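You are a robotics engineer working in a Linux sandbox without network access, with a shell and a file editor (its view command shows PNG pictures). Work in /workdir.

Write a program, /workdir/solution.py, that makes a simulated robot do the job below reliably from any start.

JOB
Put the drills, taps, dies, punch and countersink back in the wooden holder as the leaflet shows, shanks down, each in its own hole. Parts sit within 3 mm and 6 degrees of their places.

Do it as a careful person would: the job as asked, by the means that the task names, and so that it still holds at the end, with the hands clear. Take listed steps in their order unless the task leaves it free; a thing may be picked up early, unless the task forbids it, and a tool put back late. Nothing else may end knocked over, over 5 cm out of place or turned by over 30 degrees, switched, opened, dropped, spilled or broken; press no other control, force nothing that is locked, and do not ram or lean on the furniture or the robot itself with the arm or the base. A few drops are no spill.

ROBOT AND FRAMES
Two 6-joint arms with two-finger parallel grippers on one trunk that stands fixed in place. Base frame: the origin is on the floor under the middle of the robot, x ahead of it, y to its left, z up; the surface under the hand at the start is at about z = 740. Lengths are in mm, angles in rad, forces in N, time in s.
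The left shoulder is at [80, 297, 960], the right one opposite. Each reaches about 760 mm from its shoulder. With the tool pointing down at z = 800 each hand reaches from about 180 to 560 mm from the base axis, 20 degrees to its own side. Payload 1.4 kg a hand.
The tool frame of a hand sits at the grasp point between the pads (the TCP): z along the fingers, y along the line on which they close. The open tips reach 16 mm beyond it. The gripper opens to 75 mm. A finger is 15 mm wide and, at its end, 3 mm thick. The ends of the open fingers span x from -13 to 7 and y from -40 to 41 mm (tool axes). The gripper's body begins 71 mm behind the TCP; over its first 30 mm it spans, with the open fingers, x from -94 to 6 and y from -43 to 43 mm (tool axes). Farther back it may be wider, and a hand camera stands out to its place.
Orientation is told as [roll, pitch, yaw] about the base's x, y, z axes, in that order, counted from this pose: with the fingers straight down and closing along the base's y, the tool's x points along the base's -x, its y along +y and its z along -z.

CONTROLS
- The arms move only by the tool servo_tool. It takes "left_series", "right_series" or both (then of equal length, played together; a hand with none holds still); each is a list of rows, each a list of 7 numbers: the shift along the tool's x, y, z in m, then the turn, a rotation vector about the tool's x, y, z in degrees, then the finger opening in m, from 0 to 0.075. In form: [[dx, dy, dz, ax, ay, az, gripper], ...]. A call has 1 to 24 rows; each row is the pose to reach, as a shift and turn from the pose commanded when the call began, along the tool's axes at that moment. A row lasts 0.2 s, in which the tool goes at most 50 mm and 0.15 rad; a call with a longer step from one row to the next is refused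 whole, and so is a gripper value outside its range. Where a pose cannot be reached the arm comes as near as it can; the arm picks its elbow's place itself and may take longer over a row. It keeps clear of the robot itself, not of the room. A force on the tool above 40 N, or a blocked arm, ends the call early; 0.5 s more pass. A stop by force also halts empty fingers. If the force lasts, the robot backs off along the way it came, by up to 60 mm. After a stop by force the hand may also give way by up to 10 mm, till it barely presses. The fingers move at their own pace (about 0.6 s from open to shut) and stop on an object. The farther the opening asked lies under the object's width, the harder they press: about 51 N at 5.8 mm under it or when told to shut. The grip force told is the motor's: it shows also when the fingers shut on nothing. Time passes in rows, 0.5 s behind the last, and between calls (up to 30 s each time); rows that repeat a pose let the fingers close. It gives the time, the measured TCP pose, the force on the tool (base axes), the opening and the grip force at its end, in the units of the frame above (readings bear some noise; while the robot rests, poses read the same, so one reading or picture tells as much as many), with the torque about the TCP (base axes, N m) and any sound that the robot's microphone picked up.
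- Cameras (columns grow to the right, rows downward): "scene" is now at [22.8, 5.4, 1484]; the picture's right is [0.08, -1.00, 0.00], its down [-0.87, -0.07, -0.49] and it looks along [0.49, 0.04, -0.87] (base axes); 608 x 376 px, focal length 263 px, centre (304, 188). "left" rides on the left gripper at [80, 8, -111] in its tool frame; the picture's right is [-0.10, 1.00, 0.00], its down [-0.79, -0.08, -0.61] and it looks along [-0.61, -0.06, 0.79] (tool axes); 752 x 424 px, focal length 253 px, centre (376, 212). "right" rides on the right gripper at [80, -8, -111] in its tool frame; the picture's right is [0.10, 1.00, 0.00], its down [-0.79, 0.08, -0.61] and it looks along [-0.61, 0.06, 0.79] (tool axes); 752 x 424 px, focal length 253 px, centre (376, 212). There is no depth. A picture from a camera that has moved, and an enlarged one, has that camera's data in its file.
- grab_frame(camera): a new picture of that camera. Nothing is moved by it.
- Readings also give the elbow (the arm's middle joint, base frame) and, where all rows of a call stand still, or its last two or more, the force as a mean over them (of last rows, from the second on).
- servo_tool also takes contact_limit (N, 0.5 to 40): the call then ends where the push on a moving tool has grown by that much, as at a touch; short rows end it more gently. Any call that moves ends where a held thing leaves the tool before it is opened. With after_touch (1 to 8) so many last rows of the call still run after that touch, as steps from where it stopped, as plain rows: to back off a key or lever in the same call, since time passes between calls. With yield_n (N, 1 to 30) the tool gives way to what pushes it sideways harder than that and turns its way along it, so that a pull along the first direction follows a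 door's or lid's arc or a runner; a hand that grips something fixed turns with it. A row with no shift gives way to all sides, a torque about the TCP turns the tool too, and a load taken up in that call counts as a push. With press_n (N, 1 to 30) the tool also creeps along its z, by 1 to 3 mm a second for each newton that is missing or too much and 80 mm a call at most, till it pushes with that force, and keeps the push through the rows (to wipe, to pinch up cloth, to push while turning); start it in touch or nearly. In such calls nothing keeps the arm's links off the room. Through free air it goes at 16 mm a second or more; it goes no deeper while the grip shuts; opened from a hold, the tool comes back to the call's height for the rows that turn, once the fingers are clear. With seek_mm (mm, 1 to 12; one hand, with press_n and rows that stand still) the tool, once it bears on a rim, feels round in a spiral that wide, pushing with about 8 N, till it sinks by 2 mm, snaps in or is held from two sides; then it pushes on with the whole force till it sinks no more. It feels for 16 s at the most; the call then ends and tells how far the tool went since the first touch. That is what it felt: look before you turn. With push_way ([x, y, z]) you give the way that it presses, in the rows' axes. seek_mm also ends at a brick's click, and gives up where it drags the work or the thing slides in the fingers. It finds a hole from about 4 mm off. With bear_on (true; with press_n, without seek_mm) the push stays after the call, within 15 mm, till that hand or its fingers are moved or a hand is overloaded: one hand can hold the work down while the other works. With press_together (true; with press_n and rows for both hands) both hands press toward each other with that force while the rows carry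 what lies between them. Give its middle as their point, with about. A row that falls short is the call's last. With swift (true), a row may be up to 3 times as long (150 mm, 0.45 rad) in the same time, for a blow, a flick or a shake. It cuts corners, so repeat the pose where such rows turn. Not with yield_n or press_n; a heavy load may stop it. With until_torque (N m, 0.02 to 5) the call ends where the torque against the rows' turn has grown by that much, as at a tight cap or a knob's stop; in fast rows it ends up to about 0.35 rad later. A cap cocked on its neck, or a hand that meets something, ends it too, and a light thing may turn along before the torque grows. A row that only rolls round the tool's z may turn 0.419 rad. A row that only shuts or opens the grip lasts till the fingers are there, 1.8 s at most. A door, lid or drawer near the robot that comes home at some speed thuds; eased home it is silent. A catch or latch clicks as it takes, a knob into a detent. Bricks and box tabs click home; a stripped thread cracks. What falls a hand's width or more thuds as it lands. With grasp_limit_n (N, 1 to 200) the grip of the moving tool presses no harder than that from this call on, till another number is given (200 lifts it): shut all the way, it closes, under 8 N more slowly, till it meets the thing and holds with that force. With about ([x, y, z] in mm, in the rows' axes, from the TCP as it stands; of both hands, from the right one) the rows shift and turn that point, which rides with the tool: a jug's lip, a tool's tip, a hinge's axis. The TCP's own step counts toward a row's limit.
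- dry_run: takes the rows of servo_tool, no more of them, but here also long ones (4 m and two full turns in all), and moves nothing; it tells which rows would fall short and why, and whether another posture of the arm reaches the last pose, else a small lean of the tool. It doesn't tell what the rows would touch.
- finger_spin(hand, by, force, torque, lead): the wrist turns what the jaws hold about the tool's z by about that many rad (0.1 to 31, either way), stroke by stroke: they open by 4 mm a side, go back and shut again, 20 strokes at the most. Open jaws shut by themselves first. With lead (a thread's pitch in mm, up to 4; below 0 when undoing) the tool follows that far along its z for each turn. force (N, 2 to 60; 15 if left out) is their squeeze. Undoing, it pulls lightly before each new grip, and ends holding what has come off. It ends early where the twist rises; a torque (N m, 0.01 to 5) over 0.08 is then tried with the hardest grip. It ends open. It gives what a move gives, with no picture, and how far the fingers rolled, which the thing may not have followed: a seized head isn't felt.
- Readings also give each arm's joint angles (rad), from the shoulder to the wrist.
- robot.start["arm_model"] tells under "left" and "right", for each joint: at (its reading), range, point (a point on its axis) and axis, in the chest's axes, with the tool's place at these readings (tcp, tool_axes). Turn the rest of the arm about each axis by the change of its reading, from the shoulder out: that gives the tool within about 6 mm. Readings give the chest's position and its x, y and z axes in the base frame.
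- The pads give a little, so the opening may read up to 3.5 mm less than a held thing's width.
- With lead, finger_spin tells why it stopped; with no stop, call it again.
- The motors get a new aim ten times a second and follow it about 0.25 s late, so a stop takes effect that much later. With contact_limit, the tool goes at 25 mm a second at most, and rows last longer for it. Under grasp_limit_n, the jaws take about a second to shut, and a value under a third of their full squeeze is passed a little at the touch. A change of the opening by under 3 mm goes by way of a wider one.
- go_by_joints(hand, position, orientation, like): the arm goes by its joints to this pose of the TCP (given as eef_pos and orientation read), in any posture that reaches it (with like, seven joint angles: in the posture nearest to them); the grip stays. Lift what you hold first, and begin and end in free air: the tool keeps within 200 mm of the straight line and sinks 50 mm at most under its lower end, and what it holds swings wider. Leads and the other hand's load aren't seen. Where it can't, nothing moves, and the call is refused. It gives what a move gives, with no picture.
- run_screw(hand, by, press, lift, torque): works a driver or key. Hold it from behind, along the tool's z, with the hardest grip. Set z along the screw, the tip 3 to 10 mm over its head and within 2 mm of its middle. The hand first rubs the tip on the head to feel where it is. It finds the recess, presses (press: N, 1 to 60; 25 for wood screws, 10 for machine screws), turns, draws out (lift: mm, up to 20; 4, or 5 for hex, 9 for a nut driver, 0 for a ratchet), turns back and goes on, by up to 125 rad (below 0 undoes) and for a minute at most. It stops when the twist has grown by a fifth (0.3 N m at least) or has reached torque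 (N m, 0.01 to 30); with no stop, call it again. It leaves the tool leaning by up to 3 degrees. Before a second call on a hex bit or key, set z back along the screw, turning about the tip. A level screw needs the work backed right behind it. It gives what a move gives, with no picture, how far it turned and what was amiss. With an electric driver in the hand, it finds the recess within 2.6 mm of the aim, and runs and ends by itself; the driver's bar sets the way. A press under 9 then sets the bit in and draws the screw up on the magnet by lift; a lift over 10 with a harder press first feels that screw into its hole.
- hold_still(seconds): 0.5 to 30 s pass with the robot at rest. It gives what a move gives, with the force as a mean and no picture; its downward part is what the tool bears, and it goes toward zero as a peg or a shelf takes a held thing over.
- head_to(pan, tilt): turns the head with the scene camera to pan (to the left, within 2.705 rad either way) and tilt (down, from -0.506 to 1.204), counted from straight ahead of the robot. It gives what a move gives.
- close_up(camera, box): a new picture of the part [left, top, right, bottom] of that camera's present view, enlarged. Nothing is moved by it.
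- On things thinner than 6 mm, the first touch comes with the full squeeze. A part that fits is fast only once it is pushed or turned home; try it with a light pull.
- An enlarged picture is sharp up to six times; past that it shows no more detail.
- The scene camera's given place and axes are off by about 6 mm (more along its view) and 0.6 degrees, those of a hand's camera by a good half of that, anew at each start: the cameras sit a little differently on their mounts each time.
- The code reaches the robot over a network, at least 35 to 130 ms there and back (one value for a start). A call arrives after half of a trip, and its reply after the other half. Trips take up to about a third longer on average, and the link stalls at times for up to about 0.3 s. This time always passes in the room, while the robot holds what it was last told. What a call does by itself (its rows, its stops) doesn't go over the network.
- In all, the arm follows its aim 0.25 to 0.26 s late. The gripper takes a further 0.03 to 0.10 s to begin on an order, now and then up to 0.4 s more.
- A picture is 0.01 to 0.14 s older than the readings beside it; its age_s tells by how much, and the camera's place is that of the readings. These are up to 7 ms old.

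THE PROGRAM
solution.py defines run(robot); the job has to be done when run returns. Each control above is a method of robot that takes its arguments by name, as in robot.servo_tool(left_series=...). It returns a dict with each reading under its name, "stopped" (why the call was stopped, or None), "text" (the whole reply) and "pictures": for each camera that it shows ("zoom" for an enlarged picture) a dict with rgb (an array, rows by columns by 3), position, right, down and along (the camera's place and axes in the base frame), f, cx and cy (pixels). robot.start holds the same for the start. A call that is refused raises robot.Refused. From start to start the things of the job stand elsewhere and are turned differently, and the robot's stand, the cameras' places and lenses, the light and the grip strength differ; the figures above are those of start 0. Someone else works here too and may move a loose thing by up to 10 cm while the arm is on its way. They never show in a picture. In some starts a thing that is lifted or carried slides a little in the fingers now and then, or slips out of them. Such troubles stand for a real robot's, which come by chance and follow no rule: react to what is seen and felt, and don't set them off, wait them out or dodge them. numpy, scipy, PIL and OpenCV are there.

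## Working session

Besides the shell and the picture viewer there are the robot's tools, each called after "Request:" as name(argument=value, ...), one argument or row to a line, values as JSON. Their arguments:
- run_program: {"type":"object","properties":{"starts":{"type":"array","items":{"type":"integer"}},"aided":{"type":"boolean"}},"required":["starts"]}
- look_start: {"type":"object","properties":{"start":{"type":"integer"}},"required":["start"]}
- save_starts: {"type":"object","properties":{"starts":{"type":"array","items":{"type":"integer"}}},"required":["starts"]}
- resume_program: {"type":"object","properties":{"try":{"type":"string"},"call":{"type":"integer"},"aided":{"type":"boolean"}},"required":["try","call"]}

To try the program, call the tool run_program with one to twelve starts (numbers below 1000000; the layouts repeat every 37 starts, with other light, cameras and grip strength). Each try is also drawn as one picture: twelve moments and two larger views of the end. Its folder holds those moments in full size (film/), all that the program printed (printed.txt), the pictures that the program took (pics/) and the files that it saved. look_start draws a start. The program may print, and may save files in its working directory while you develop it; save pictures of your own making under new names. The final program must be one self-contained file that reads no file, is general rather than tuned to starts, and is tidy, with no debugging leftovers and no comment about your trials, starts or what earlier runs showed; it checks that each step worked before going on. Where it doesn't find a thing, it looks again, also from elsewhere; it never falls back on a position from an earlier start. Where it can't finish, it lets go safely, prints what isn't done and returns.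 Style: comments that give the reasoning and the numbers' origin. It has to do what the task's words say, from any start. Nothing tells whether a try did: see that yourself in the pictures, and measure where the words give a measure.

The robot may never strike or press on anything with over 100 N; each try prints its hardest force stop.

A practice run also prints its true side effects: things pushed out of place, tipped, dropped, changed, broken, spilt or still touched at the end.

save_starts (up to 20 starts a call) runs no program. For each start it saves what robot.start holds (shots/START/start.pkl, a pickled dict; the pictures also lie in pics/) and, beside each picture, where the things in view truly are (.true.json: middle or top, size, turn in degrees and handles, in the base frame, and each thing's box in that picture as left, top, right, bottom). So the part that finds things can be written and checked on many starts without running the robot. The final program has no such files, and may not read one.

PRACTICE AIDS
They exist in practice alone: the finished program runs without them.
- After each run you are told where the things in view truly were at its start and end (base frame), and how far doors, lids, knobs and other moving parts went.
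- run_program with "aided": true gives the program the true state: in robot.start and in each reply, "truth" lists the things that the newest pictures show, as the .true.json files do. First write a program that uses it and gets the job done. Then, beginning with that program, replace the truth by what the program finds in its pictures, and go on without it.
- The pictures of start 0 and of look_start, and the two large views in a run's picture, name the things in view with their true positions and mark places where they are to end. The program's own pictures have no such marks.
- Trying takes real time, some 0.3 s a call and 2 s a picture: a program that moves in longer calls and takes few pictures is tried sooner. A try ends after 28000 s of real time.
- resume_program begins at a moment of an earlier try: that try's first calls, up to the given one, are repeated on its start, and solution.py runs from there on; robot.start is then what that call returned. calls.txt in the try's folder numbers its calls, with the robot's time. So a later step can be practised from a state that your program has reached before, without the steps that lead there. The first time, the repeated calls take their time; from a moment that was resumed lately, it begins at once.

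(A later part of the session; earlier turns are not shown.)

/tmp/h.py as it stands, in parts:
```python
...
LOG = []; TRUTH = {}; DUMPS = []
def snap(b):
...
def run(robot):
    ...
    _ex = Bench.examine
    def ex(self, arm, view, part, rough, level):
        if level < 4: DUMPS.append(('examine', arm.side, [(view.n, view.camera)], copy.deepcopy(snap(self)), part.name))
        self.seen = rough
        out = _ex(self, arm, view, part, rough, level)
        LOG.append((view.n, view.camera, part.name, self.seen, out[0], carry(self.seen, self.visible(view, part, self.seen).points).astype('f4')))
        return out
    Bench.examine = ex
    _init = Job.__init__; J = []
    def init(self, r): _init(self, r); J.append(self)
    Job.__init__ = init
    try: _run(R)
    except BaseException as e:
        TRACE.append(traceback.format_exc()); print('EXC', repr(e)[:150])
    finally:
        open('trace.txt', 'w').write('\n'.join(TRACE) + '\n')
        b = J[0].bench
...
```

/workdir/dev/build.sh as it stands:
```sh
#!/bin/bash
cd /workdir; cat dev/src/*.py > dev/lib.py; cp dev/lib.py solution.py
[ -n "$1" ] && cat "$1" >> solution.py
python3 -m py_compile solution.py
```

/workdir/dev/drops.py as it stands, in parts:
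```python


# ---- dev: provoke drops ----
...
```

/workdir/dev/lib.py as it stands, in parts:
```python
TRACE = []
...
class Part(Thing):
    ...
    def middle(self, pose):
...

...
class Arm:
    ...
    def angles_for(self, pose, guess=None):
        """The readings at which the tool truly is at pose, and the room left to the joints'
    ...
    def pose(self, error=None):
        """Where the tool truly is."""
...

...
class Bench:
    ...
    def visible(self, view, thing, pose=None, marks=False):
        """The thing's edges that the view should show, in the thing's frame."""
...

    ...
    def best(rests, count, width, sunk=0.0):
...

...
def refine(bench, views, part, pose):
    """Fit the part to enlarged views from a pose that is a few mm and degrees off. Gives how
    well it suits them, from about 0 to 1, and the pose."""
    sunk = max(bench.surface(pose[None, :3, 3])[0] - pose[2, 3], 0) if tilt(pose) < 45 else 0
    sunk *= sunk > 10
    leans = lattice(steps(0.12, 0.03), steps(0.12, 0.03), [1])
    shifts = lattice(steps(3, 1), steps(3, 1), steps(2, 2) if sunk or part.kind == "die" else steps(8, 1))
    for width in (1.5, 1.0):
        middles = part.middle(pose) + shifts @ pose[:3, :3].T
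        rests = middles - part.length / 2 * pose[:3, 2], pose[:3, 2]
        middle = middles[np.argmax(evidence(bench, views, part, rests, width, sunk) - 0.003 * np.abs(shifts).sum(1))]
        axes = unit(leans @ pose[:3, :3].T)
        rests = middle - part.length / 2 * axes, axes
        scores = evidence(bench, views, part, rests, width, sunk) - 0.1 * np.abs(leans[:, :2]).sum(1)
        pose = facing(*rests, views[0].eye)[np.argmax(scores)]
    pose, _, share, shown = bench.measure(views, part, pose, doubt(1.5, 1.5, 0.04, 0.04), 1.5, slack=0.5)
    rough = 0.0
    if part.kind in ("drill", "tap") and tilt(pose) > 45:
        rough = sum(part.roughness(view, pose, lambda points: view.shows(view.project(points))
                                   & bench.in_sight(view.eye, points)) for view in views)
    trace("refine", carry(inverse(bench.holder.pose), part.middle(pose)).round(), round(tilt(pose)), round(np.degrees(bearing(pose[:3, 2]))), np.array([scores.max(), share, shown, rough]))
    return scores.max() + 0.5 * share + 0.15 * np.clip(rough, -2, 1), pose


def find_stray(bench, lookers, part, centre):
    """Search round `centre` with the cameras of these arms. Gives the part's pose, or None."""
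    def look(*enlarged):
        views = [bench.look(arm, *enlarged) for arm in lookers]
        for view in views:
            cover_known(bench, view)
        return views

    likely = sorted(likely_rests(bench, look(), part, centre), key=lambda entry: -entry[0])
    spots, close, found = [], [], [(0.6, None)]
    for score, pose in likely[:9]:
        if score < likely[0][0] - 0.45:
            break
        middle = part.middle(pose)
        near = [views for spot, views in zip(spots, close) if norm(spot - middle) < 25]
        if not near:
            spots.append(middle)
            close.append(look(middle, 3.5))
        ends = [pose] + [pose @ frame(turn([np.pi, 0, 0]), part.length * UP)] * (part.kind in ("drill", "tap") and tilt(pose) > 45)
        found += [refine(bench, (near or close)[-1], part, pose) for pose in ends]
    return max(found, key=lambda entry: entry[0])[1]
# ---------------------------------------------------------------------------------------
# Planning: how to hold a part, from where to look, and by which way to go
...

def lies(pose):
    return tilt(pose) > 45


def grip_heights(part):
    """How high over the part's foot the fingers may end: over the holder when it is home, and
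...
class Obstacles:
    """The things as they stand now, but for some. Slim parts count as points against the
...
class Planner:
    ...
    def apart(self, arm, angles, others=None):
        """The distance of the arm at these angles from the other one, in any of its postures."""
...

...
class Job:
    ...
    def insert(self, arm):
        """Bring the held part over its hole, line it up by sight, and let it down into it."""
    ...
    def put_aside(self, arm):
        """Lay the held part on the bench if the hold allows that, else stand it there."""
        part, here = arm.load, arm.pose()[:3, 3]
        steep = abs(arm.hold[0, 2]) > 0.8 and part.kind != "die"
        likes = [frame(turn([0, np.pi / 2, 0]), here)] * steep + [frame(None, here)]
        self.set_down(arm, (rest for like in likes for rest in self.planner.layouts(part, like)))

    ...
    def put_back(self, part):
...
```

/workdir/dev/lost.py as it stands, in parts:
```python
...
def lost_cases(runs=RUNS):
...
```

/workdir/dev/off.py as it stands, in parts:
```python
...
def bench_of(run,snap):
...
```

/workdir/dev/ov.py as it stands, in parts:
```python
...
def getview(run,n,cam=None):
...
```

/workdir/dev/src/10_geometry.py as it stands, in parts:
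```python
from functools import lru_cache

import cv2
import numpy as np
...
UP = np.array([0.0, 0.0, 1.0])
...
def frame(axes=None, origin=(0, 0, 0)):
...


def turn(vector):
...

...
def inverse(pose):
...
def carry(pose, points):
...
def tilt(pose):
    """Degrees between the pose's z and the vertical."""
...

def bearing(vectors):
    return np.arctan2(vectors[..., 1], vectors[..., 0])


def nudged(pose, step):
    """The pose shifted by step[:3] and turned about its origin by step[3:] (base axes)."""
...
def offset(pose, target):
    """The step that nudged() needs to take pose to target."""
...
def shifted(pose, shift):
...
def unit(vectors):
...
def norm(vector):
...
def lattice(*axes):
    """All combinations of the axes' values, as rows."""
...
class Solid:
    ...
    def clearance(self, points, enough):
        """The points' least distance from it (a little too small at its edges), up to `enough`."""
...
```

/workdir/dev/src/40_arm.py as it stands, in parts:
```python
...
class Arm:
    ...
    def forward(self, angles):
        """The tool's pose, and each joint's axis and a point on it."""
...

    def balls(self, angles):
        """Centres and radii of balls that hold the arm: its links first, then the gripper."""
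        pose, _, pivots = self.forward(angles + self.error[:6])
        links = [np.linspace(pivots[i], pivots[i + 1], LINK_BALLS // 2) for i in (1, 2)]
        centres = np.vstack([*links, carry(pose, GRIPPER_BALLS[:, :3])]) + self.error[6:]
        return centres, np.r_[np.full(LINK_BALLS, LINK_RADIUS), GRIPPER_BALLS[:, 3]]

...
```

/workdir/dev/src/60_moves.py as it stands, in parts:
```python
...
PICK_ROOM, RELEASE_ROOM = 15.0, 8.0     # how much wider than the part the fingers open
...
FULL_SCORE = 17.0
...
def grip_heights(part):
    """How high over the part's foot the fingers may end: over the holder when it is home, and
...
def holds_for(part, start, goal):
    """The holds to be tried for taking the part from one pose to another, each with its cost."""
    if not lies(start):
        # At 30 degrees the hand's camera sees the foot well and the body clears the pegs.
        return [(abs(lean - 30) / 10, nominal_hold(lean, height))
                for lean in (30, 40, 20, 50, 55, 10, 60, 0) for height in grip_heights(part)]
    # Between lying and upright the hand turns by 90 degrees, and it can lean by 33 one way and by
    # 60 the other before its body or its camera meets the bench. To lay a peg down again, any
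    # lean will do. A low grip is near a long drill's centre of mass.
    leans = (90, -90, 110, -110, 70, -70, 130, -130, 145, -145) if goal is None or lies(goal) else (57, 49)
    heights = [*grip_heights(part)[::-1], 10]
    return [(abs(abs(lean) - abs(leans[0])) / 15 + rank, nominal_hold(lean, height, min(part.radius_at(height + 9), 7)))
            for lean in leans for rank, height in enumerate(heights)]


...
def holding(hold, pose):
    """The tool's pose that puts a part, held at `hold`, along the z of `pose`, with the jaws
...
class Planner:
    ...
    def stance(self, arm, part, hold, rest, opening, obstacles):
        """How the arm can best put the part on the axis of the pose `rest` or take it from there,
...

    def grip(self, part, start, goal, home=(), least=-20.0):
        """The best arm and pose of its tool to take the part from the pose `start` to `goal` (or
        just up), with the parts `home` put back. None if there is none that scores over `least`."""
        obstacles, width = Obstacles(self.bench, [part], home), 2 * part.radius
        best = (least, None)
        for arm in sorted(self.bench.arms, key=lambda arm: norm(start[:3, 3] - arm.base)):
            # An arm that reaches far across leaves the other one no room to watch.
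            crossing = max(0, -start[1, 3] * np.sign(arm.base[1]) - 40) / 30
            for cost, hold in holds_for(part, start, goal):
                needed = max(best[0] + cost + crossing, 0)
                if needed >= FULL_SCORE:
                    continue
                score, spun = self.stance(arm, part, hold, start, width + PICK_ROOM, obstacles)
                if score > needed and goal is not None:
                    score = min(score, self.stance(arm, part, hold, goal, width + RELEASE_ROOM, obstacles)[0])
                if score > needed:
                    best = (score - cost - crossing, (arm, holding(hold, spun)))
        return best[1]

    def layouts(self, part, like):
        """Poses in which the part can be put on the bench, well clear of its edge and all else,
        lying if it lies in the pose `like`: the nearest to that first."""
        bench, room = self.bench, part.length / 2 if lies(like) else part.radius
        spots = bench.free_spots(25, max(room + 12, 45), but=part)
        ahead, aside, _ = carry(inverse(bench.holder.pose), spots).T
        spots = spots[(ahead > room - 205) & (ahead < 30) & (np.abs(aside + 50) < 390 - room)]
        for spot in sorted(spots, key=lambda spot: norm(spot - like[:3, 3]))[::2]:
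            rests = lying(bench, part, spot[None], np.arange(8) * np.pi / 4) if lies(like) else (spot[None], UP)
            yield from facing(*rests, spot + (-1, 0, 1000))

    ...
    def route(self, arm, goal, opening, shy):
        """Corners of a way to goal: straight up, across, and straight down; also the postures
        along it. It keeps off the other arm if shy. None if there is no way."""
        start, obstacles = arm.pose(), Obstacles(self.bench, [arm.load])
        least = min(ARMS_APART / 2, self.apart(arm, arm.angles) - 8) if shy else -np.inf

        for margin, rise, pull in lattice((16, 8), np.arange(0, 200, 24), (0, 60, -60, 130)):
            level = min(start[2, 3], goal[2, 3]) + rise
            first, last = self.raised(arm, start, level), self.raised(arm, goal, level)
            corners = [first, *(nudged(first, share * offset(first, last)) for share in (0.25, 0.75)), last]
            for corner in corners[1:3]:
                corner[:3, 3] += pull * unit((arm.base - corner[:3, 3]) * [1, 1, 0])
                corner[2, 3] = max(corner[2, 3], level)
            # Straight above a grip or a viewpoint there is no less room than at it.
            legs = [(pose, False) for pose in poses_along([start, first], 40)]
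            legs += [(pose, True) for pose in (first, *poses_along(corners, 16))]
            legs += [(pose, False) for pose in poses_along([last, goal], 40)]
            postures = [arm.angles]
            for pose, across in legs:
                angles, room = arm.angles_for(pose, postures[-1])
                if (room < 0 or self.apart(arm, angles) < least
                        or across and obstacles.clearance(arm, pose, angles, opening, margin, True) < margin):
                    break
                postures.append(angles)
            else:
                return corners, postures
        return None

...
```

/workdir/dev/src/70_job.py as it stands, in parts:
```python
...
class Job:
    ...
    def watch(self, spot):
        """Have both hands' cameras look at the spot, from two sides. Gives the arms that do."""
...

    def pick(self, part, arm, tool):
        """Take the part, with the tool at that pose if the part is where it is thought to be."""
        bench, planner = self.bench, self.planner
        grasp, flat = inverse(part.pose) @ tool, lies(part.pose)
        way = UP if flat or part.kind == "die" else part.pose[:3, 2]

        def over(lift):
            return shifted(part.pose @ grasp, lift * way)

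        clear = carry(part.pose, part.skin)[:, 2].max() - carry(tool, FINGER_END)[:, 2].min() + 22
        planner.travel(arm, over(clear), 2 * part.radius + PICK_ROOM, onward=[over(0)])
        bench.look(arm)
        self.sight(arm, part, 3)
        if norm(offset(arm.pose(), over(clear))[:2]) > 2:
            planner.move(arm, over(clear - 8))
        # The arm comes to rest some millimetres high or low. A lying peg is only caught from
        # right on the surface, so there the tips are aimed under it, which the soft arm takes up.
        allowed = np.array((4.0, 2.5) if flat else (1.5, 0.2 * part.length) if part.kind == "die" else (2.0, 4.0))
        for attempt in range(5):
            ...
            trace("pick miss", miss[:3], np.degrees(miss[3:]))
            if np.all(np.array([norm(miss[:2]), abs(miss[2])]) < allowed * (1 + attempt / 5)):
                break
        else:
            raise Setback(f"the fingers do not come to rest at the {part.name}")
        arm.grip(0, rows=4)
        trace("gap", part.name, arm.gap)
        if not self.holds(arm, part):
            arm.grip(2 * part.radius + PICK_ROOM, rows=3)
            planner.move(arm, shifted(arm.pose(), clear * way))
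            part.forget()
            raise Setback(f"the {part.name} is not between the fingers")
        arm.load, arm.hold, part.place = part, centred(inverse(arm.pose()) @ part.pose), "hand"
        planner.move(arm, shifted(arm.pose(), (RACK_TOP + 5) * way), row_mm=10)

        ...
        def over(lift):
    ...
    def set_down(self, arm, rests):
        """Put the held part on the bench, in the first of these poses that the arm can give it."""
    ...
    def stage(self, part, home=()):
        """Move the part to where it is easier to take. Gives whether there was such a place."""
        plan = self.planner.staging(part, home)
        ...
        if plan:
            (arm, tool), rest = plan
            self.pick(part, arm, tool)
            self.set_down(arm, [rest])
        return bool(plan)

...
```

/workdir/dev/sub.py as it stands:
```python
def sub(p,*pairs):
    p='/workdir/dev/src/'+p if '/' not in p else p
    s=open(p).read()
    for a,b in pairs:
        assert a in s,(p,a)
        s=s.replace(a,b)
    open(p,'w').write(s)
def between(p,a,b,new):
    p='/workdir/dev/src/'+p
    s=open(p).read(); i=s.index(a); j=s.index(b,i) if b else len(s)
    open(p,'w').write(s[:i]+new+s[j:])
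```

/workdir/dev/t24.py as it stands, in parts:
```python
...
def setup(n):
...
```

```bash
cd /workdir/dev; export OMP_NUM_THREADS=1; cat > t25.py <<'E'
from t24 import *
for n in map(int,sys.argv[1:]):
    J,B,p,s=setup(n); P=J.planner; _r=P.route
    def route(arm,goal,opening,shy):
        r=_r(arm,goal,opening,shy)
        if r is None:
            a,room=arm.angles_for(goal); print(n,arm.side,'load' if arm.load else '', 'shy' if shy else '',arm.angles.round(1),'->',a.round(1),round(room,2),'apart',round(P.apart(arm,a)),'z',arm.pose()[2,3].round(),goal[2,3].round(), 'turn',round(np.degrees(norm(offset(arm.pose(),goal)[3:])))); raise KeyboardInterrupt
        return r
    P.route=route
    try: J.put_back(p); print(n,'no route failure')
    except KeyboardInterrupt: pass
E
python3 t25.py 6 10 14 16 17 22 24 25 32 33 35 42 43 44 50 57 58 59 77
```

```text
6 left   [0.4 0.1 2.6 0.4 1.5 1.9] -> [ 1.   0.7  1.9  1.   1.9 -0.5] 0.53 apart 121 z 785.0 796.0 turn 180
10 left   [ 0.7  0.4  2.2  0.6  1.3 -1.6] -> [0.3 0.8 1.7 1.1 1.3 1.1] 0.46 apart 225 z 788.0 799.0 turn 173
14 left   [ 0.3 -0.   1.9  1.2  1.6  0.3] -> [-1.2  0.3  2.8 -0.3  1.1  1.8] 0.27 apart 494 z 970.0 787.0 turn 164
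16 left   [ 0.7  0.3  2.3  0.5  1.6 -1.7] -> [0.2 0.8 1.7 1.1 1.2 1. ] 0.43 apart 261 z 786.0 796.0 turn 176
17 left   [0.5 0.6 1.9 0.7 1.5 1.3] -> [ 1.   0.9  1.6  1.   2.1 -1.3] 0.5 apart 74 z 784.0 787.0 turn 176
22 left   [-0.2  0.3  2.3  0.3  1.3 -0.9] -> [-0.5  0.4  2.7 -0.3  1.1  1.8] 0.23 apart 456 z 785.0 785.0 turn 173
24 left   [0.5 0.6 1.9 0.7 1.6 1.3] -> [ 1.   0.7  1.9  0.6  2.1 -1.3] 0.73 apart 131 z 784.0 785.0 turn 180
25 left load  [-0.3  0.5  2.2  0.3  1.2  2. ] -> [-0.2  0.6  1.8  0.7  1.6  0.6] 0.86 apart 417 z 789.0 780.0 turn 90
32 right load  [ 0.6  1.2  0.8  0.7  1.6 -1.4] -> [0.1 1.2 0.8 1.1 1.6 1.6] 0.39 apart 356 z 814.0 780.0 turn 155
33 left   [0.5 0.8 1.6 0.7 1.9 1.2] -> [ 0.8  0.8  1.7  0.6  2.1 -1.6] 0.5 apart 128 z 785.0 789.0 turn 180
35 left load  [-0.   1.1  0.9  1.2  1.6 -1.2] -> [-0.5  1.1  1.   1.1  1.6  1.8] 0.24 apart 483 z 809.0 780.0 turn 157
42 left   [ 0.5  0.5  2.   0.6  1.6 -1.1] -> [-0.2  0.6  2.2  0.5  1.   1.4] 0.68 apart 360 z 785.0 789.0 turn 180
43 right   [0.6 0.6 1.8 0.7 1.5 1.3] -> [ 1.   0.8  1.7  0.8  2.1 -1.3] 0.76 apart 90 z 784.0 791.0 turn 180
44 left   [0.  0.5 2.3 0.1 1.2 1.6] -> [ 0.7  1.   1.3  1.2  2.  -0.8] 0.34 apart 149 z 785.0 789.0 turn 178
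50 left   [-0.   0.5  2.   0.6  1.6 -0.8] -> [-0.5  0.3  2.7 -0.3  1.1  1.8] 0.23 apart 454 z 784.0 789.0 turn 176
57 left load  [-0.8  0.6  1.9  0.7  1.6  1.4] -> [ 0.1  0.1  2.7  0.4  1.5 -1.5] 0.39 apart 354 z 784.0 779.0 turn 147
58 left   [-0.1  0.4  2.2  0.3  1.3 -0.8] -> [-0.4  0.5  2.5  0.   1.   2. ] 0.06 apart 461 z 785.0 785.0 turn 180
59 right load  [ 0.6  1.   1.   1.1  1.4 -1.7] -> [0.2 0.9 1.2 1.  2.  1.8] 0.29 apart 326 z 805.0 782.0 turn 135
77 left   [-0.3 -0.   2.7  0.4  1.9  1.3] -> [ 0.5  0.4  2.6  0.5  2.  -1. ] 0.47 apart 312 z 786.0 789.0 turn 180
```

```bash
cd /workdir/dev; export OMP_NUM_THREADS=1; cat > /tmp/e7.py <<'E'
import sys; sys.path.insert(0,'/workdir/dev')
from sub import *
sub('60_moves.py',('''            corners = [first, *(nudged(first, share * offset(first, last)) for share in (0.25, 0.75)), last]
            for corner in corners[1:3]:
                corner[:3, 3] += pull * unit((arm.base - corner[:3, 3]) * [1, 1, 0])
                corner[2, 3] = max(corner[2, 3], level)
''','''            # The shortest turn may pass a stop of the wrist, so the way is laid out by the joints.
            ends = arm.angles_for(first, arm.angles)[0], arm.angles_for(last)[0]
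            corners = [first, *(arm.pose_at(angles) for angles in np.linspace(*ends, 5)[1:-1]), last]
            for corner, height in zip(corners[1:-1], np.linspace(first[2, 3], last[2, 3], 5)[1:]):
                corner[:3, 3] += pull * unit((arm.base - corner[:3, 3]) * [1, 1, 0])
                corner[2, 3] = max(height, level)
'''))
sub('40_arm.py',('''    def balls(self, angles):''','''    def pose_at(self, angles):
        """Where the tool truly is at these readings."""
        return shifted(self.forward(angles + self.error[:6])[0], self.error[6:])

    def balls(self, angles):'''))
E
python3 /tmp/e7.py; ./build.sh dev/harness.py; cat > k24.sh <<'E'
#!/bin/bash
export OMP_NUM_THREADS=1; m=$(( ($1+$2)/2 ))
(timeout 560 python3 t24.py $1 $m > /tmp/a.txt 2>&1 &  timeout 560 python3 t24.py $m $2 > /tmp/b.txt 2>&1; wait); cat /tmp/a.txt /tmp/b.txt | grep -v "^ok" | cut -c1-170; cat /tmp/a.txt /tmp/b.txt | grep "^ok" | awk '{n[$2]++; t[$2]+=$3; if($3>m)m=$3} END{for(k in n) print k,n[k],t[k]/n[k]; print m}'
E
chmod +x k24.sh; ./k24.sh 0 120
```

```text
FAIL 20 L 33 8.5 mm drill [-75.  31.   4.] -172 90 loose 1 1 0 [] 
FAIL 21 L 11 M10 tap [41. 38. 17.] -15 109 loose 1 1 0 [] 
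hick 22 L 28 6.8 mm drill [ 7. 73.  3.] -125 0 seat 1 18 2 ['there is no free way', 'there is no free way'] 
FAIL 34 L 2 14 mm drill [-157.   99.   21.] -126 109 loose 1 10 0 [] 
hick 50 L 28 M10 tap [-15. 126.  29.] 145 0 seat 1 17 2 ['there is no free way', 'there is no free way'] 
FAIL 53 L 27 14 mm drill [ 24. -90.  38.] -24 90 loose 1 8 0 [] 
hick 58 L 18 6.8 mm drill [ 8. -7. 34.] -170 0 seat 1 20 2 ['there is no free way', 'there is no free way'] 
FAIL 60 L 6 6.8 mm drill [53. 44. 20.] 142 65 loose 1 1 0 [] 
FAIL 61 L 15 6.8 mm drill [ 76. -77.   3.] -105 90 loose 1 1 0 [] 
FAIL 70 L 23 6.8 mm drill [25. 78. 28.] 83 90 loose 1 1 0 [] 
FAIL 81 L 2 punch [  38. -240.    5.] -140 90 loose 1 1 0 [] 
FAIL 82 L 26 countersink [  -2. -169.   39.] -7 81 loose 1 66 0 [] 
FAIL 86 L 35 M12 tap [-50. 113.  30.] 134 88 loose 1 77 13 ['there is no free way', 'there is no free way'] 
FAIL 90 L 24 6.8 mm drill [-24. 136.  28.] 151 90 loose 1 1 0 [] 
FAIL 99 L 35 M16 tap [-56.  50.   8.] 168 88 loose 1 1 0 [] 
FAIL 113 L 10 14 mm drill [-101.  209.   21.] 16 109 loose 1 6 0 [] 
FAIL 116 L 8 10.2 mm drill [ 65. 242.   5.] -18 90 loose 7 88 14 ['there is no place to p', 'the 10.2 mm drill cann'] 
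0 28 1.10714
1 75 4.45333
16
```

```bash
cd /workdir/dev; export OMP_NUM_THREADS=1; cat > t25.py <<'E'
from t24 import *
for n in map(int,sys.argv[1:]):
    J,B,p,s=setup(n); P=J.planner; _r=P.route
    def route(arm,goal,opening,shy):
        r=_r(arm,goal,opening,shy)
        if r is None:
            a,room=arm.angles_for(goal); O=Obstacles(B,[arm.load])
            print(n,arm.side,'load' if arm.load else '', 'shy' if shy else '',arm.angles.round(1),'->',a.round(1),round(room,2),'apart',round(P.apart(arm,a)),arm.pose()[:3,3].round(),goal[:3,3].round())
            for nm,q in (('from',arm.pose()),('to',goal)):
                print('   ',nm,[(l,round(arm.angles_for(shifted(q,l*UP))[1],2),round(O.clearance(arm,shifted(q,l*UP),arm.angles_for(shifted(q,l*UP))[0],opening,30,True))) for l in (0,30,60,90,120,150)])
            raise KeyboardInterrupt
        return r
    P.route=route
    try: J.put_back(p); print(n,'no route failure')
    except KeyboardInterrupt: pass
E
python3 t25.py 22 50 58 86 116
```

```text
22 left   [-0.2  0.3  2.3  0.3  1.3 -0.9] -> [-0.5  0.4  2.7 -0.3  1.1  1.8] 0.23 apart 456 [363. 346. 785.] [359. 346. 785.]
    from [(0, np.float64(0.78), 18), (30, np.float64(0.82), 30), (60, np.float64(0.88), 30), (90, np.float64(0.83), 30), (120, np.float64(0.7), 30), (150, np.float64(0.58), 30)]
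    to [(0, np.float64(0.23), 9), (30, np.float64(0.23), 9), (60, np.float64(0.23), 9), (90, np.float64(0.23), 9), (120, np.float64(0.23), 0), (150, np.float64(0.23), 0)]
50 left   [-0.   0.5  2.   0.6  1.6 -0.8] -> [-0.5  0.3  2.7 -0.3  1.1  1.8] 0.23 apart 454 [366. 344. 784.] [358. 347. 789.]
    from [(0, np.float64(0.9), 18), (30, np.float64(0.8), 30), (60, np.float64(0.69), 30), (90, np.float64(0.58), 30), (120, np.float64(0.46), 30), (150, np.float64(0.35), 30)]
    to [(0, np.float64(0.23), 10), (30, np.float64(0.23), 10), (60, np.float64(0.23), 10), (90, np.float64(0.23), 10), (120, np.float64(0.23), 0), (150, np.float64(0.23), 0)]
58 left   [-0.1  0.4  2.2  0.3  1.3 -0.8] -> [-0.4  0.5  2.5  0.   1.   2. ] 0.06 apart 461 [397. 317. 785.] [395. 319. 785.]
    from [(0, np.float64(0.9), 18), (30, np.float64(0.94), 30), (60, np.float64(0.96), 30), (90, np.float64(0.84), 30), (120, np.float64(0.72), 30), (150, np.float64(0.6), 30)]
    to [(0, np.float64(0.06), 10), (30, np.float64(0.06), 10), (60, np.float64(0.06), 10), (90, np.float64(0.06), 10), (120, np.float64(0.06), 0), (150, np.float64(0.06), 0)]
86 left   [-0.1  0.2  2.4  0.3  1.3 -0.8] -> [-0.4  0.3  2.7 -0.   1.1  2. ] 0.1 apart 437 [326. 316. 785.] [339. 303. 791.]
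    from [(0, np.float64(0.62), 13), (30, np.float64(0.66), 30), (60, np.float64(0.72), 27), (90, np.float64(0.8), 18), (120, np.float64(0.71), 18), (150, np.float64(0.59), 18)]
    to [(0, np.float64(0.1), 7), (30, np.float64(0.1), 7), (60, np.float64(0.1), 7), (90, np.float64(0.1), -7), (120, np.float64(0.1), -21), (150, np.float64(0.1), -21)]
116 left load  [-0.1  1.3  0.7  0.8  1.7 -0.4] -> [-0.3  0.8  1.5  1.2  1.3 -1.9] 0.19 apart 468 [639. 371. 785.] [411. 406. 780.]
    from [(0, np.float64(0.26), 12), (30, np.float64(0.17), 30), (60, np.float64(-0.05), 30), (90, -1.0, 30), (120, -1.0, 30), (150, -1.0, 30)]
    to [(0, np.float64(0.19), 3), (30, np.float64(0.19), 3), (60, np.float64(0.17), 3), (90, np.float64(0.07), 3), (120, np.float64(-0.03), 3), (150, np.float64(-0.15), 3)]
```

```bash
cd /workdir/dev; export OMP_NUM_THREADS=1; cat > /tmp/e8.py <<'E'
import sys; sys.path.insert(0,'/workdir/dev')
from sub import *
sub('60_moves.py',('lattice((16, 8), np','lattice((16, 8, 3), np'),
('(np.abs(aside + 50) < 390 - room)','(np.abs(aside + 110) < 360 - room)'),
('''    heights = [*grip_heights(part)[::-1], 10]
''','''    heights = [*grip_heights(part)[::-1], 20, 2] + [part.length - 10] * (part.kind in ("drill", "tap"))
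'''),
('''        """The best arm and pose of its tool to take the part from the pose `start` to `goal` (or
        just up), with the parts `home` put back. None if there is none that scores over `least`."""''',
'''        """The best arm, pose of its tool and opening to take the part from the pose `start` to `goal`
        (or just up), with the parts `home` put back. None if there is none that scores over `least`."""'''),
('''        for arm in sorted(self.bench.arms, key=lambda arm: norm(start[:3, 3] - arm.base)):
            # An arm that reaches far across leaves the other one no room to watch.
            crossing = max(0, -start[1, 3] * np.sign(arm.base[1]) - 40) / 30
            for cost, hold in holds_for(part, start, goal):
                needed = max(best[0] + cost + crossing, 0)
                if needed >= FULL_SCORE:
                    continue
                score, spun = self.stance(arm, part, hold, start, width + PICK_ROOM, obstacles)
''','''        arms = sorted(self.bench.arms, key=lambda arm: norm(start[:3, 3] - arm.base))
        for room, arm in product((PICK_ROOM, RELEASE_ROOM), arms):
            # An arm that reaches far across leaves the other one no room to watch.
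            crossing = max(0, -start[1, 3] * np.sign(arm.base[1]) - 40) / 30
            for cost, hold in holds_for(part, start, goal):
                cost += crossing + 1.5 * (PICK_ROOM - room)
                needed = max(best[0] + cost, 0)
                if needed >= FULL_SCORE:
                    continue
                score, spun = self.stance(arm, part, hold, start, width + room, obstacles)
'''),('best = (score - cost - crossing, (arm, holding(hold, spun)))','best = (score - cost, (arm, holding(hold, spun), width + room))'),
('least=-20.0','least=-30.0'))
sub('10_geometry.py',('from functools import lru_cache\n','from functools import lru_cache\nfrom itertools import product\n'))
sub('70_job.py',('def pick(self, part, arm, tool):','def pick(self, part, arm, tool, opening):'),
('over(clear), 2 * part.radius + PICK_ROOM, onward','over(clear), opening, onward'),
('arm.grip(2 * part.radius + PICK_ROOM, rows=3)','arm.grip(opening, rows=3)'),
('''            (arm, tool), rest = plan
            self.pick(part, arm, tool)
            self.set_down(arm, [rest])
''','''            grip, rest = plan
            self.pick(part, *grip)
            self.set_down(grip[0], [rest])
'''))
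E
python3 /tmp/e8.py; ./build.sh dev/harness.py; (python3 t24.py 20 21 22 34 50 53 58 60 61 > /tmp/a.txt 2>&1 & python3 t24.py 70 81 82 86 90 99 113 116 > /tmp/b.txt 2>&1; wait); cat /tmp/a.txt /tmp/b.txt | cut -c1-170
```

```text
ok 1 5
ok 1 14
ok 1 5
ok 1 8
ok 1 6
ok 1 6
ok 1 5
FAIL 60 L 6 6.8 mm drill [53. 44. 20.] 142 65 loose 1 4 0 [] 
FAIL 61 L 15 6.8 mm drill [ 76. -77.   3.] -105 90 loose 1 5 0 [] 
ok 1 13
FAIL 81 L 2 punch [  38. -240.    5.] -140 90 loose 1 3 0 [] 
ok 1 5
ok 1 7
ok 1 6
FAIL 99 L 35 M16 tap [-56.  50.   8.] 168 88 loose 1 4 0 [] 
FAIL 113 L 10 14 mm drill [-101.  209.   21.] 16 109 loose 1 21 0 [] 
ok 1 7
```

```bash
cd /workdir/dev; python3 - <<'E'
from sub import *
sub('/workdir/dev/harness.py',("    _init = Job.__init__;","""    G = globals(); _rf, _lr = G['refine'], G['likely_rests']
    def rf(bench, views, part, pose):
        out = _rf(bench, views, part, pose)
        DUMPS.append(('refine', None, [(v.n, v.camera) for v in views], copy.deepcopy(snap(bench)), part.name, pose, out))
        for view in views: LOG.append((view.n, view.camera, part.name, out[1], out[0], carry(out[1], bench.visible(view, part, out[1]).points).astype('f4')))
        return out
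    def lr(bench, views, part, centre):
        DUMPS.append(('stray', None, [(v.n, v.camera) for v in views], copy.deepcopy(snap(bench)), part.name, centre))
        return _lr(bench, views, part, centre)
    G['refine'], G['likely_rests'] = rf, lr
    _init = Job.__init__;"""))
E
cat harness.py drops.py > /tmp/h.py; ./build.sh /tmp/h.py
```

```text
(no output)
```

Request:
run_program(
  starts=[9,10],
  aided=true,
)

```text
start 9: the program ran to its end; ended at 65 s after 79 calls; force stops 0; side effects: none; picture: runs/024_start9/film.png
truly, at the start (base frame, mm): smallest twist drill middle [453.0, 226.0, 782.0], turned -120.0 degrees; smallest thread tap middle [398.0, 306.0, 773.0], turned -80.0 degrees; small twist drill middle [377.0, 270.0, 784.0], turned -40.0 degrees; small thread tap middle [474.0, 263.0, 780.0], turned 0.0 degrees; large twist drill middle [512.0, 241.0, 789.0], turned 40.0 degrees; large thread tap middle [492.0, 205.0, 782.0], turned 80.0 degrees; largest twist drill middle [359.0, 328.0, 798.0], turned 120.0 degrees; largest thread tap middle [415.0, 248.0, 785.0], turned 160.0 degrees; red dot punch middle [436.0, 285.0, 789.0], turned -160.0 degrees; gold countersink middle [270.0, 115.0, 767.0], turned -53.0 degrees; smallest thread die middle [350.0, 96.0, 744.0], turned 47.0 degrees; small thread die middle [287.0, -126.0, 745.0], turned -143.0 degrees; large thread die middle [492.0, -165.0, 747.0], turned -46.0 degrees; largest thread die middle [328.0, 18.0, 749.0], turned 24.0 degrees; white wash rack middle [426.0, 266.0, 752.0], turned -120.0 degrees; door lever middle [89.0, 522.0, 1021.0], turned to -0.0 degrees (shut 0.0, open 40.0)
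truly, at the end (base frame, mm): smallest twist drill middle [453.0, 226.0, 782.0], turned -120.0 degrees; smallest thread tap middle [397.0, 306.0, 773.0], turned -80.0 degrees; small twist drill middle [377.0, 270.0, 784.0], turned -40.0 degrees; small thread tap middle [474.0, 263.0, 780.0], turned 0.0 degrees; large twist drill middle [584.0, 202.0, 745.0], turned -36.0 degrees; large thread tap middle [492.0, 205.0, 782.0], turned 80.0 degrees; largest twist drill middle [492.0, -23.0, 802.0], turned 79.0 degrees; largest thread tap middle [415.0, 248.0, 785.0], turned 160.0 degrees; red dot punch middle [436.0, 285.0, 789.0], turned -160.0 degrees; gold countersink middle [270.0, 115.0, 767.0], turned -53.0 degrees; smallest thread die middle [350.0, 96.0, 744.0], turned 47.0 degrees; large thread die middle [492.0, -165.0, 747.0], turned -46.0 degrees; largest thread die middle [328.0, 18.0, 749.0], turned 24.0 degrees; white wash rack middle [425.0, 266.0, 752.0], turned -120.0 degrees; leaflet middle [622.0, -40.0, 887.0], turned -92.0 degrees
truly, parts that move: door lever turns from 0 (shut) to 40 (open) degrees: -0 at the start, -0 to -0 on the way, -0 at the end
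EXC TypeError("can't multiply sequence by non-int of type 'numpy.bool'")
calls 79 clock 62 real 68 seated 1 setbacks 1 lost 1

start 10: the program ran to its end; ended at 50 s after 49 calls; force stops 0; side effects: none; picture: runs/024_start10/film.png
truly, at the start (base frame, mm): smallest twist drill middle [490.0, 190.0, 782.0], turned -119.0 degrees; smallest thread tap middle [433.0, 269.0, 773.0], turned -79.0 degrees; small twist drill middle [413.0, 232.0, 784.0], turned -39.0 degrees; small thread tap middle [510.0, 226.0, 780.0], turned 1.0 degrees; large twist drill middle [549.0, 205.0, 789.0], turned 41.0 degrees; large thread tap middle [528.0, 168.0, 782.0], turned 81.0 degrees; largest twist drill middle [395.0, 291.0, 798.0], turned 121.0 degrees; largest thread tap middle [451.0, 211.0, 785.0], turned 161.0 degrees; red dot punch middle [472.0, 248.0, 789.0], turned -159.0 degrees; gold countersink middle [628.0, -48.0, 767.0], turned -61.0 degrees; smallest thread die middle [425.0, 35.0, 744.0], turned -6.0 degrees; small thread die middle [395.0, -187.0, 745.0], turned 49.0 degrees; large thread die middle [527.0, -194.0, 747.0], turned -105.0 degrees; largest thread die middle [399.0, -328.0, 749.0], turned -11.0 degrees; white wash rack middle [462.0, 229.0, 752.0], turned -119.0 degrees; door lever middle [189.0, 472.0, 1021.0], turned to -0.0 degrees (shut 0.0, open 40.0)
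truly, at the end (base frame, mm): smallest twist drill middle [490.0, 190.0, 782.0], turned -119.0 degrees; smallest thread tap middle [433.0, 269.0, 773.0], turned -79.0 degrees; small twist drill middle [413.0, 232.0, 784.0], turned -39.0 degrees; small thread tap middle [510.0, 226.0, 780.0], turned 1.0 degrees; large twist drill middle [549.0, 205.0, 789.0], turned 41.0 degrees; large thread tap middle [528.0, 168.0, 782.0], turned 81.0 degrees; largest twist drill middle [451.0, 335.0, 747.0], turned 38.0 degrees; largest thread tap middle [451.0, 211.0, 785.0], turned 161.0 degrees; red dot punch middle [472.0, 248.0, 789.0], turned -159.0 degrees; gold countersink middle [628.0, -48.0, 767.0], turned -61.0 degrees; smallest thread die middle [425.0, 35.0, 744.0], turned -6.0 degrees; small thread die middle [395.0, -187.0, 745.0], turned 49.0 degrees; large thread die middle [527.0, -194.0, 747.0], turned -105.0 degrees; largest thread die middle [399.0, -328.0, 749.0], turned -11.0 degrees; white wash rack middle [462.0, 229.0, 752.0], turned -119.0 degrees; door lever middle [189.0, 472.0, 1021.0], turned to -0.0 degrees (shut 0.0, open 40.0)
truly, parts that move: door lever turns from 0 (shut) to 40 (open) degrees: -0 at the start, -0 to -0 on the way, -0 at the end
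EXC TypeError("can't multiply sequence by non-int of type 'numpy.bool'")
calls 49 clock 47 real 51 seated 0 setbacks 2 lost 1
```

```bash
cd /workdir/dev; export OMP_NUM_THREADS=1; python3 - <<'E'
from sub import *
sub('55_strays.py',('''        ends = [pose] + [pose @ frame(turn([np.pi, 0, 0]), part.length * UP)] * (part.kind in ("drill", "tap") and tilt(pose) > 45)
''','''        ends = [pose]
        if part.kind in ("drill", "tap") and lies(pose):
            ends.append(pose @ frame(turn([np.pi, 0, 0]), part.length * UP))
'''),('tilt(pose) > 45','lies(pose)'),('if tilt(pose) < 45 else 0','if not lies(pose) else 0'))
sub('60_moves.py',('''def lies(pose):
    return tilt(pose) > 45


''',''))
sub('10_geometry.py',('''def bearing(vectors):''','''def lies(pose):
    return bool(tilt(pose) > 45)


def bearing(vectors):'''))
sub('70_job.py',('likes = [frame(turn([0, np.pi / 2, 0]), here)] * steep + [frame(None, here)]','likes = [frame(turn([0, np.pi / 2, 0]), here), frame(None, here)][0 if steep else 1:]'))
E
./build.sh dev/harness.py; grep -h "SETB\|stag\|grip" ../runs/024_start10/trace.txt | head; cat > t26.py <<'E'
# find_stray on runs/023 (zoom-2 pictures stand in for the close-ups)
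from lost import *
import lib,time
KNOWN={}
for run,name,ds,t in lost_cases([f'023_start{s}' for s in sys.argv[1:]]):
    ds=ds[:2]; B,J=bench_of(run,ds[-1][3]); part=B.names[name]
    def prep(d):
        B,J=bench_of(run,d[3])
        for n,p in KNOWN.get(run,{}).items():
            if n!=name: B.names[n].pose=p; B.names[n].place='loose'
    def look(k,*z):
        prep(ds[k]); return getview(run,*ds[k][2][1 if z else 0])
    B.look=look; lib.TRACE.clear(); t0=time.time()
    pose=find_stray(B,list(range(len(ds))),part,np.r_[ds[0][5][:2,3],770]); del B.look
    e=None if pose is None else norm(part.middle(pose)-t['centre'])
    if pose is not None and e<16: KNOWN.setdefault(run,{})[name]=pose
    best=[l for l in lib.TRACE if pose is not None and l.startswith('refine ['+' '.join(str(int(x)) for x in carry(inverse(B.holder.pose),part.middle(pose)).round())+f'] {round(tilt(pose))} {round(np.degrees(bearing(pose[:3,2])))}')]
    print(run[-2:],name[:8].ljust(8),str(t['tilt']).rjust(2),'NONE' if pose is None else f'e{e:.0f} {best[0].split("] ",1)[1] if best else ""}',flush=True)
E
(python3 t26.py 8 9 11 > /tmp/a.txt 2>&1 &  python3 t26.py 10 12 2 > /tmp/b.txt 2>&1; wait); cat /tmp/a.txt /tmp/b.txt | tail -46
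```

```text
#23 staging countersink [28 -335 27]
#29 SETBACK the countersink is not where it was
#30 grip 14 mm drill [left 50]
#42 SETBACK the left arm was stopped: left the tool (provoked)
t8 14 mm dr 90 e7 90 -11 [0.55 0.72 0.87 2.68]
t8 10.2 mm   0 e23 0 -9 [0.37 0.65 0.77 0]
t8 6.8 mm d  0 e10 1 9 [0.88 0.65 0.4 0]
t8 punch     0 e11 0 -67 [0.57 0.85 0.73 0]
t8 M12 tap  88 e11 91 -69 [0.61 0.61 1 0.77]
t8 M8 tap   88 e13 89 -38 [0.64 0.63 0.85 0.51]
t8 M12 die   0 e10 1 21 [0.34 0.93 1 0]
t9 14 mm dr 90 e7 90 -96 [0.66 0.83 0.57 2.16]
t9 10.2 mm  90 e8 90 25 [0.71 0.93 1 1.6]
t9 8.5 mm d 90 e6 89 58 [0.61 0.95 1 2.13]
t9 6.8 mm d  0 e8 
t9 punch    90 e6 95 161 [0.55 0.71 0.67 0]
t9 M12 tap  88 e7 87 -106 [0.69 0.54 1 1.01]
t9 M8 tap   88 NONE
t9 counters  0 e5 0 31 [0.62 0.69 0.8 0]
11 14 mm dr 90 e8 91 -101 [0.96 0.82 0.61 2.82]
11 counters 82 e6 82 62 [0.8 0.89 1 0]
11 M12 die  12 e4 11 -169 [0.33 0.91 0.72 0]
10 10.2 mm  90 e24 95 37 [0.5 0.73 0.99 0.83]
10 8.5 mm d  0 e49 69 137 [0.49 0.68 0.98 0.37]
10 punch    90 NONE
10 M12 tap   6 e96 91 39 [0.53 0.66 1 1.6]
10 M10 tap  88 e8 88 51 [0.67 0.7 0.87 0.11]
10 M8 tap    5 e4 2 -166 [0.64 0.69 0.34 0]
10 M16 die   0 e7 1 -48 [0.39 0.89 1 0]
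10 M12 die   0 e6 2 4 [0.34 0.86 1 0]
10 M10 die   0 e5 1 176 [0.38 0.89 0.67 0]
10 M8 die    0 e6 1 28 [0.44 0.81 0.95 0]
12 14 mm dr  0 e16 0 8 [0.25 0.73 0.77 0]
12 10.2 mm   0 e2 2 -136 [0.74 0.58 0.46 0]
12 punch     0 e3 1 11 [0.69 0.71 0.71 0]
12 M12 tap  87 e63 98 88 [0.31 0.52 0.88 0.59]
12 M10 tap   4 e169 88 -165 [0.48 0.54 1 0.63]
12 M8 tap   88 e84 87 -165 [0.52 0.69 1 1.27]
12 M8 die    4 NONE
t2 10.2 mm   0 e3 0 -111 [0.94 0.91 1 0]
t2 8.5 mm d 90 e2 90 -41 [0.7 0.77 1 3.94]
t2 M16 tap  90 e5 90 -151 [0.4 0.68 0.95 1.37]
t2 M10 tap   0 e145 92 7 [0.51 0.86 0.89 0.58]
t2 M8 tap    0 e108 91 7 [0.41 0.89 0.84 0.47]
t2 counters 82 NONE
t2 M10 die   0 e2 2 36 [0.46 0.96 1 0]
```

```bash
cd /workdir/dev; export OMP_NUM_THREADS=1; sed -n '/staging/,/grip 14/p' ../runs/024_start10/trace.txt | cut -c1-150; grep "examine counter" ../runs/024_start10/trace.txt | tail -4; python3 ov.py 024_start10 1 2 26 27 29
```

```text
#23 staging countersink [28 -335 27]
#25 orient right False [232] [0.33] [3.04 -4.81 -4.25 -0.02 0.02 -0] [-0 -0]
#26 orient right False [149] [0.38] [3.18 -3.55 -3.56 -0.02 0.02 -0] [-0 -0]
#26 examine countersink [75.45 -129.84 0] [-4.7 13.34 8.36] [0.69 0.7]
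#26 gold 1.65
#29 orient right False [185] [0.8] [0.18 -1.76 2.53 -0 -0.01 -0.01] [0 0]
#29 examine countersink [76.3 -130.25 0] [0.01 -0 0.01] [0.42 0.52]
#29 gold 1.63
#29 SETBACK the countersink is not where it was
#30 grip 14 mm drill [left 50]
#20 examine countersink [-178.54 -433.18 -0] [-0.76 0.36 -0.49] [0.1 1]
#23 examine countersink [77.44 -129.86 0] [-0.03 0.06 0.04] [0.73 0.72]
#26 examine countersink [75.45 -129.84 0] [-4.7 13.34 8.36] [0.69 0.7]
#29 examine countersink [76.3 -130.25 0] [0.01 -0 0.01] [0.42 0.52]Traceback (most recent call last):
  File "/workdir/dev/ov.py", line 15, in <module>
    v=getview(run,n,E[-1][1] if E else None); im=draw(v,[(E[-1][5],(255,0,0))] if E else [],sc,.8)
  File "/workdir/dev/ov.py", line 7, in getview
    f=sorted(glob.glob(f'{run}/pics/*.png'),key=lambda f:int(f.split('/')[-1].split('_')[0]))[3:][calls.index(n)]; j=json.load(open(f[:-4]+'.json'))
                                                                                                  ~~~~~~~~~~~^^^
ValueError: 27 is not in list
```

```bash
cd /workdir/dev; export OMP_NUM_THREADS=1; python3 ov.py 024_start10 0.9 2 25 26 29 && echo ok
```

```text
ok
```

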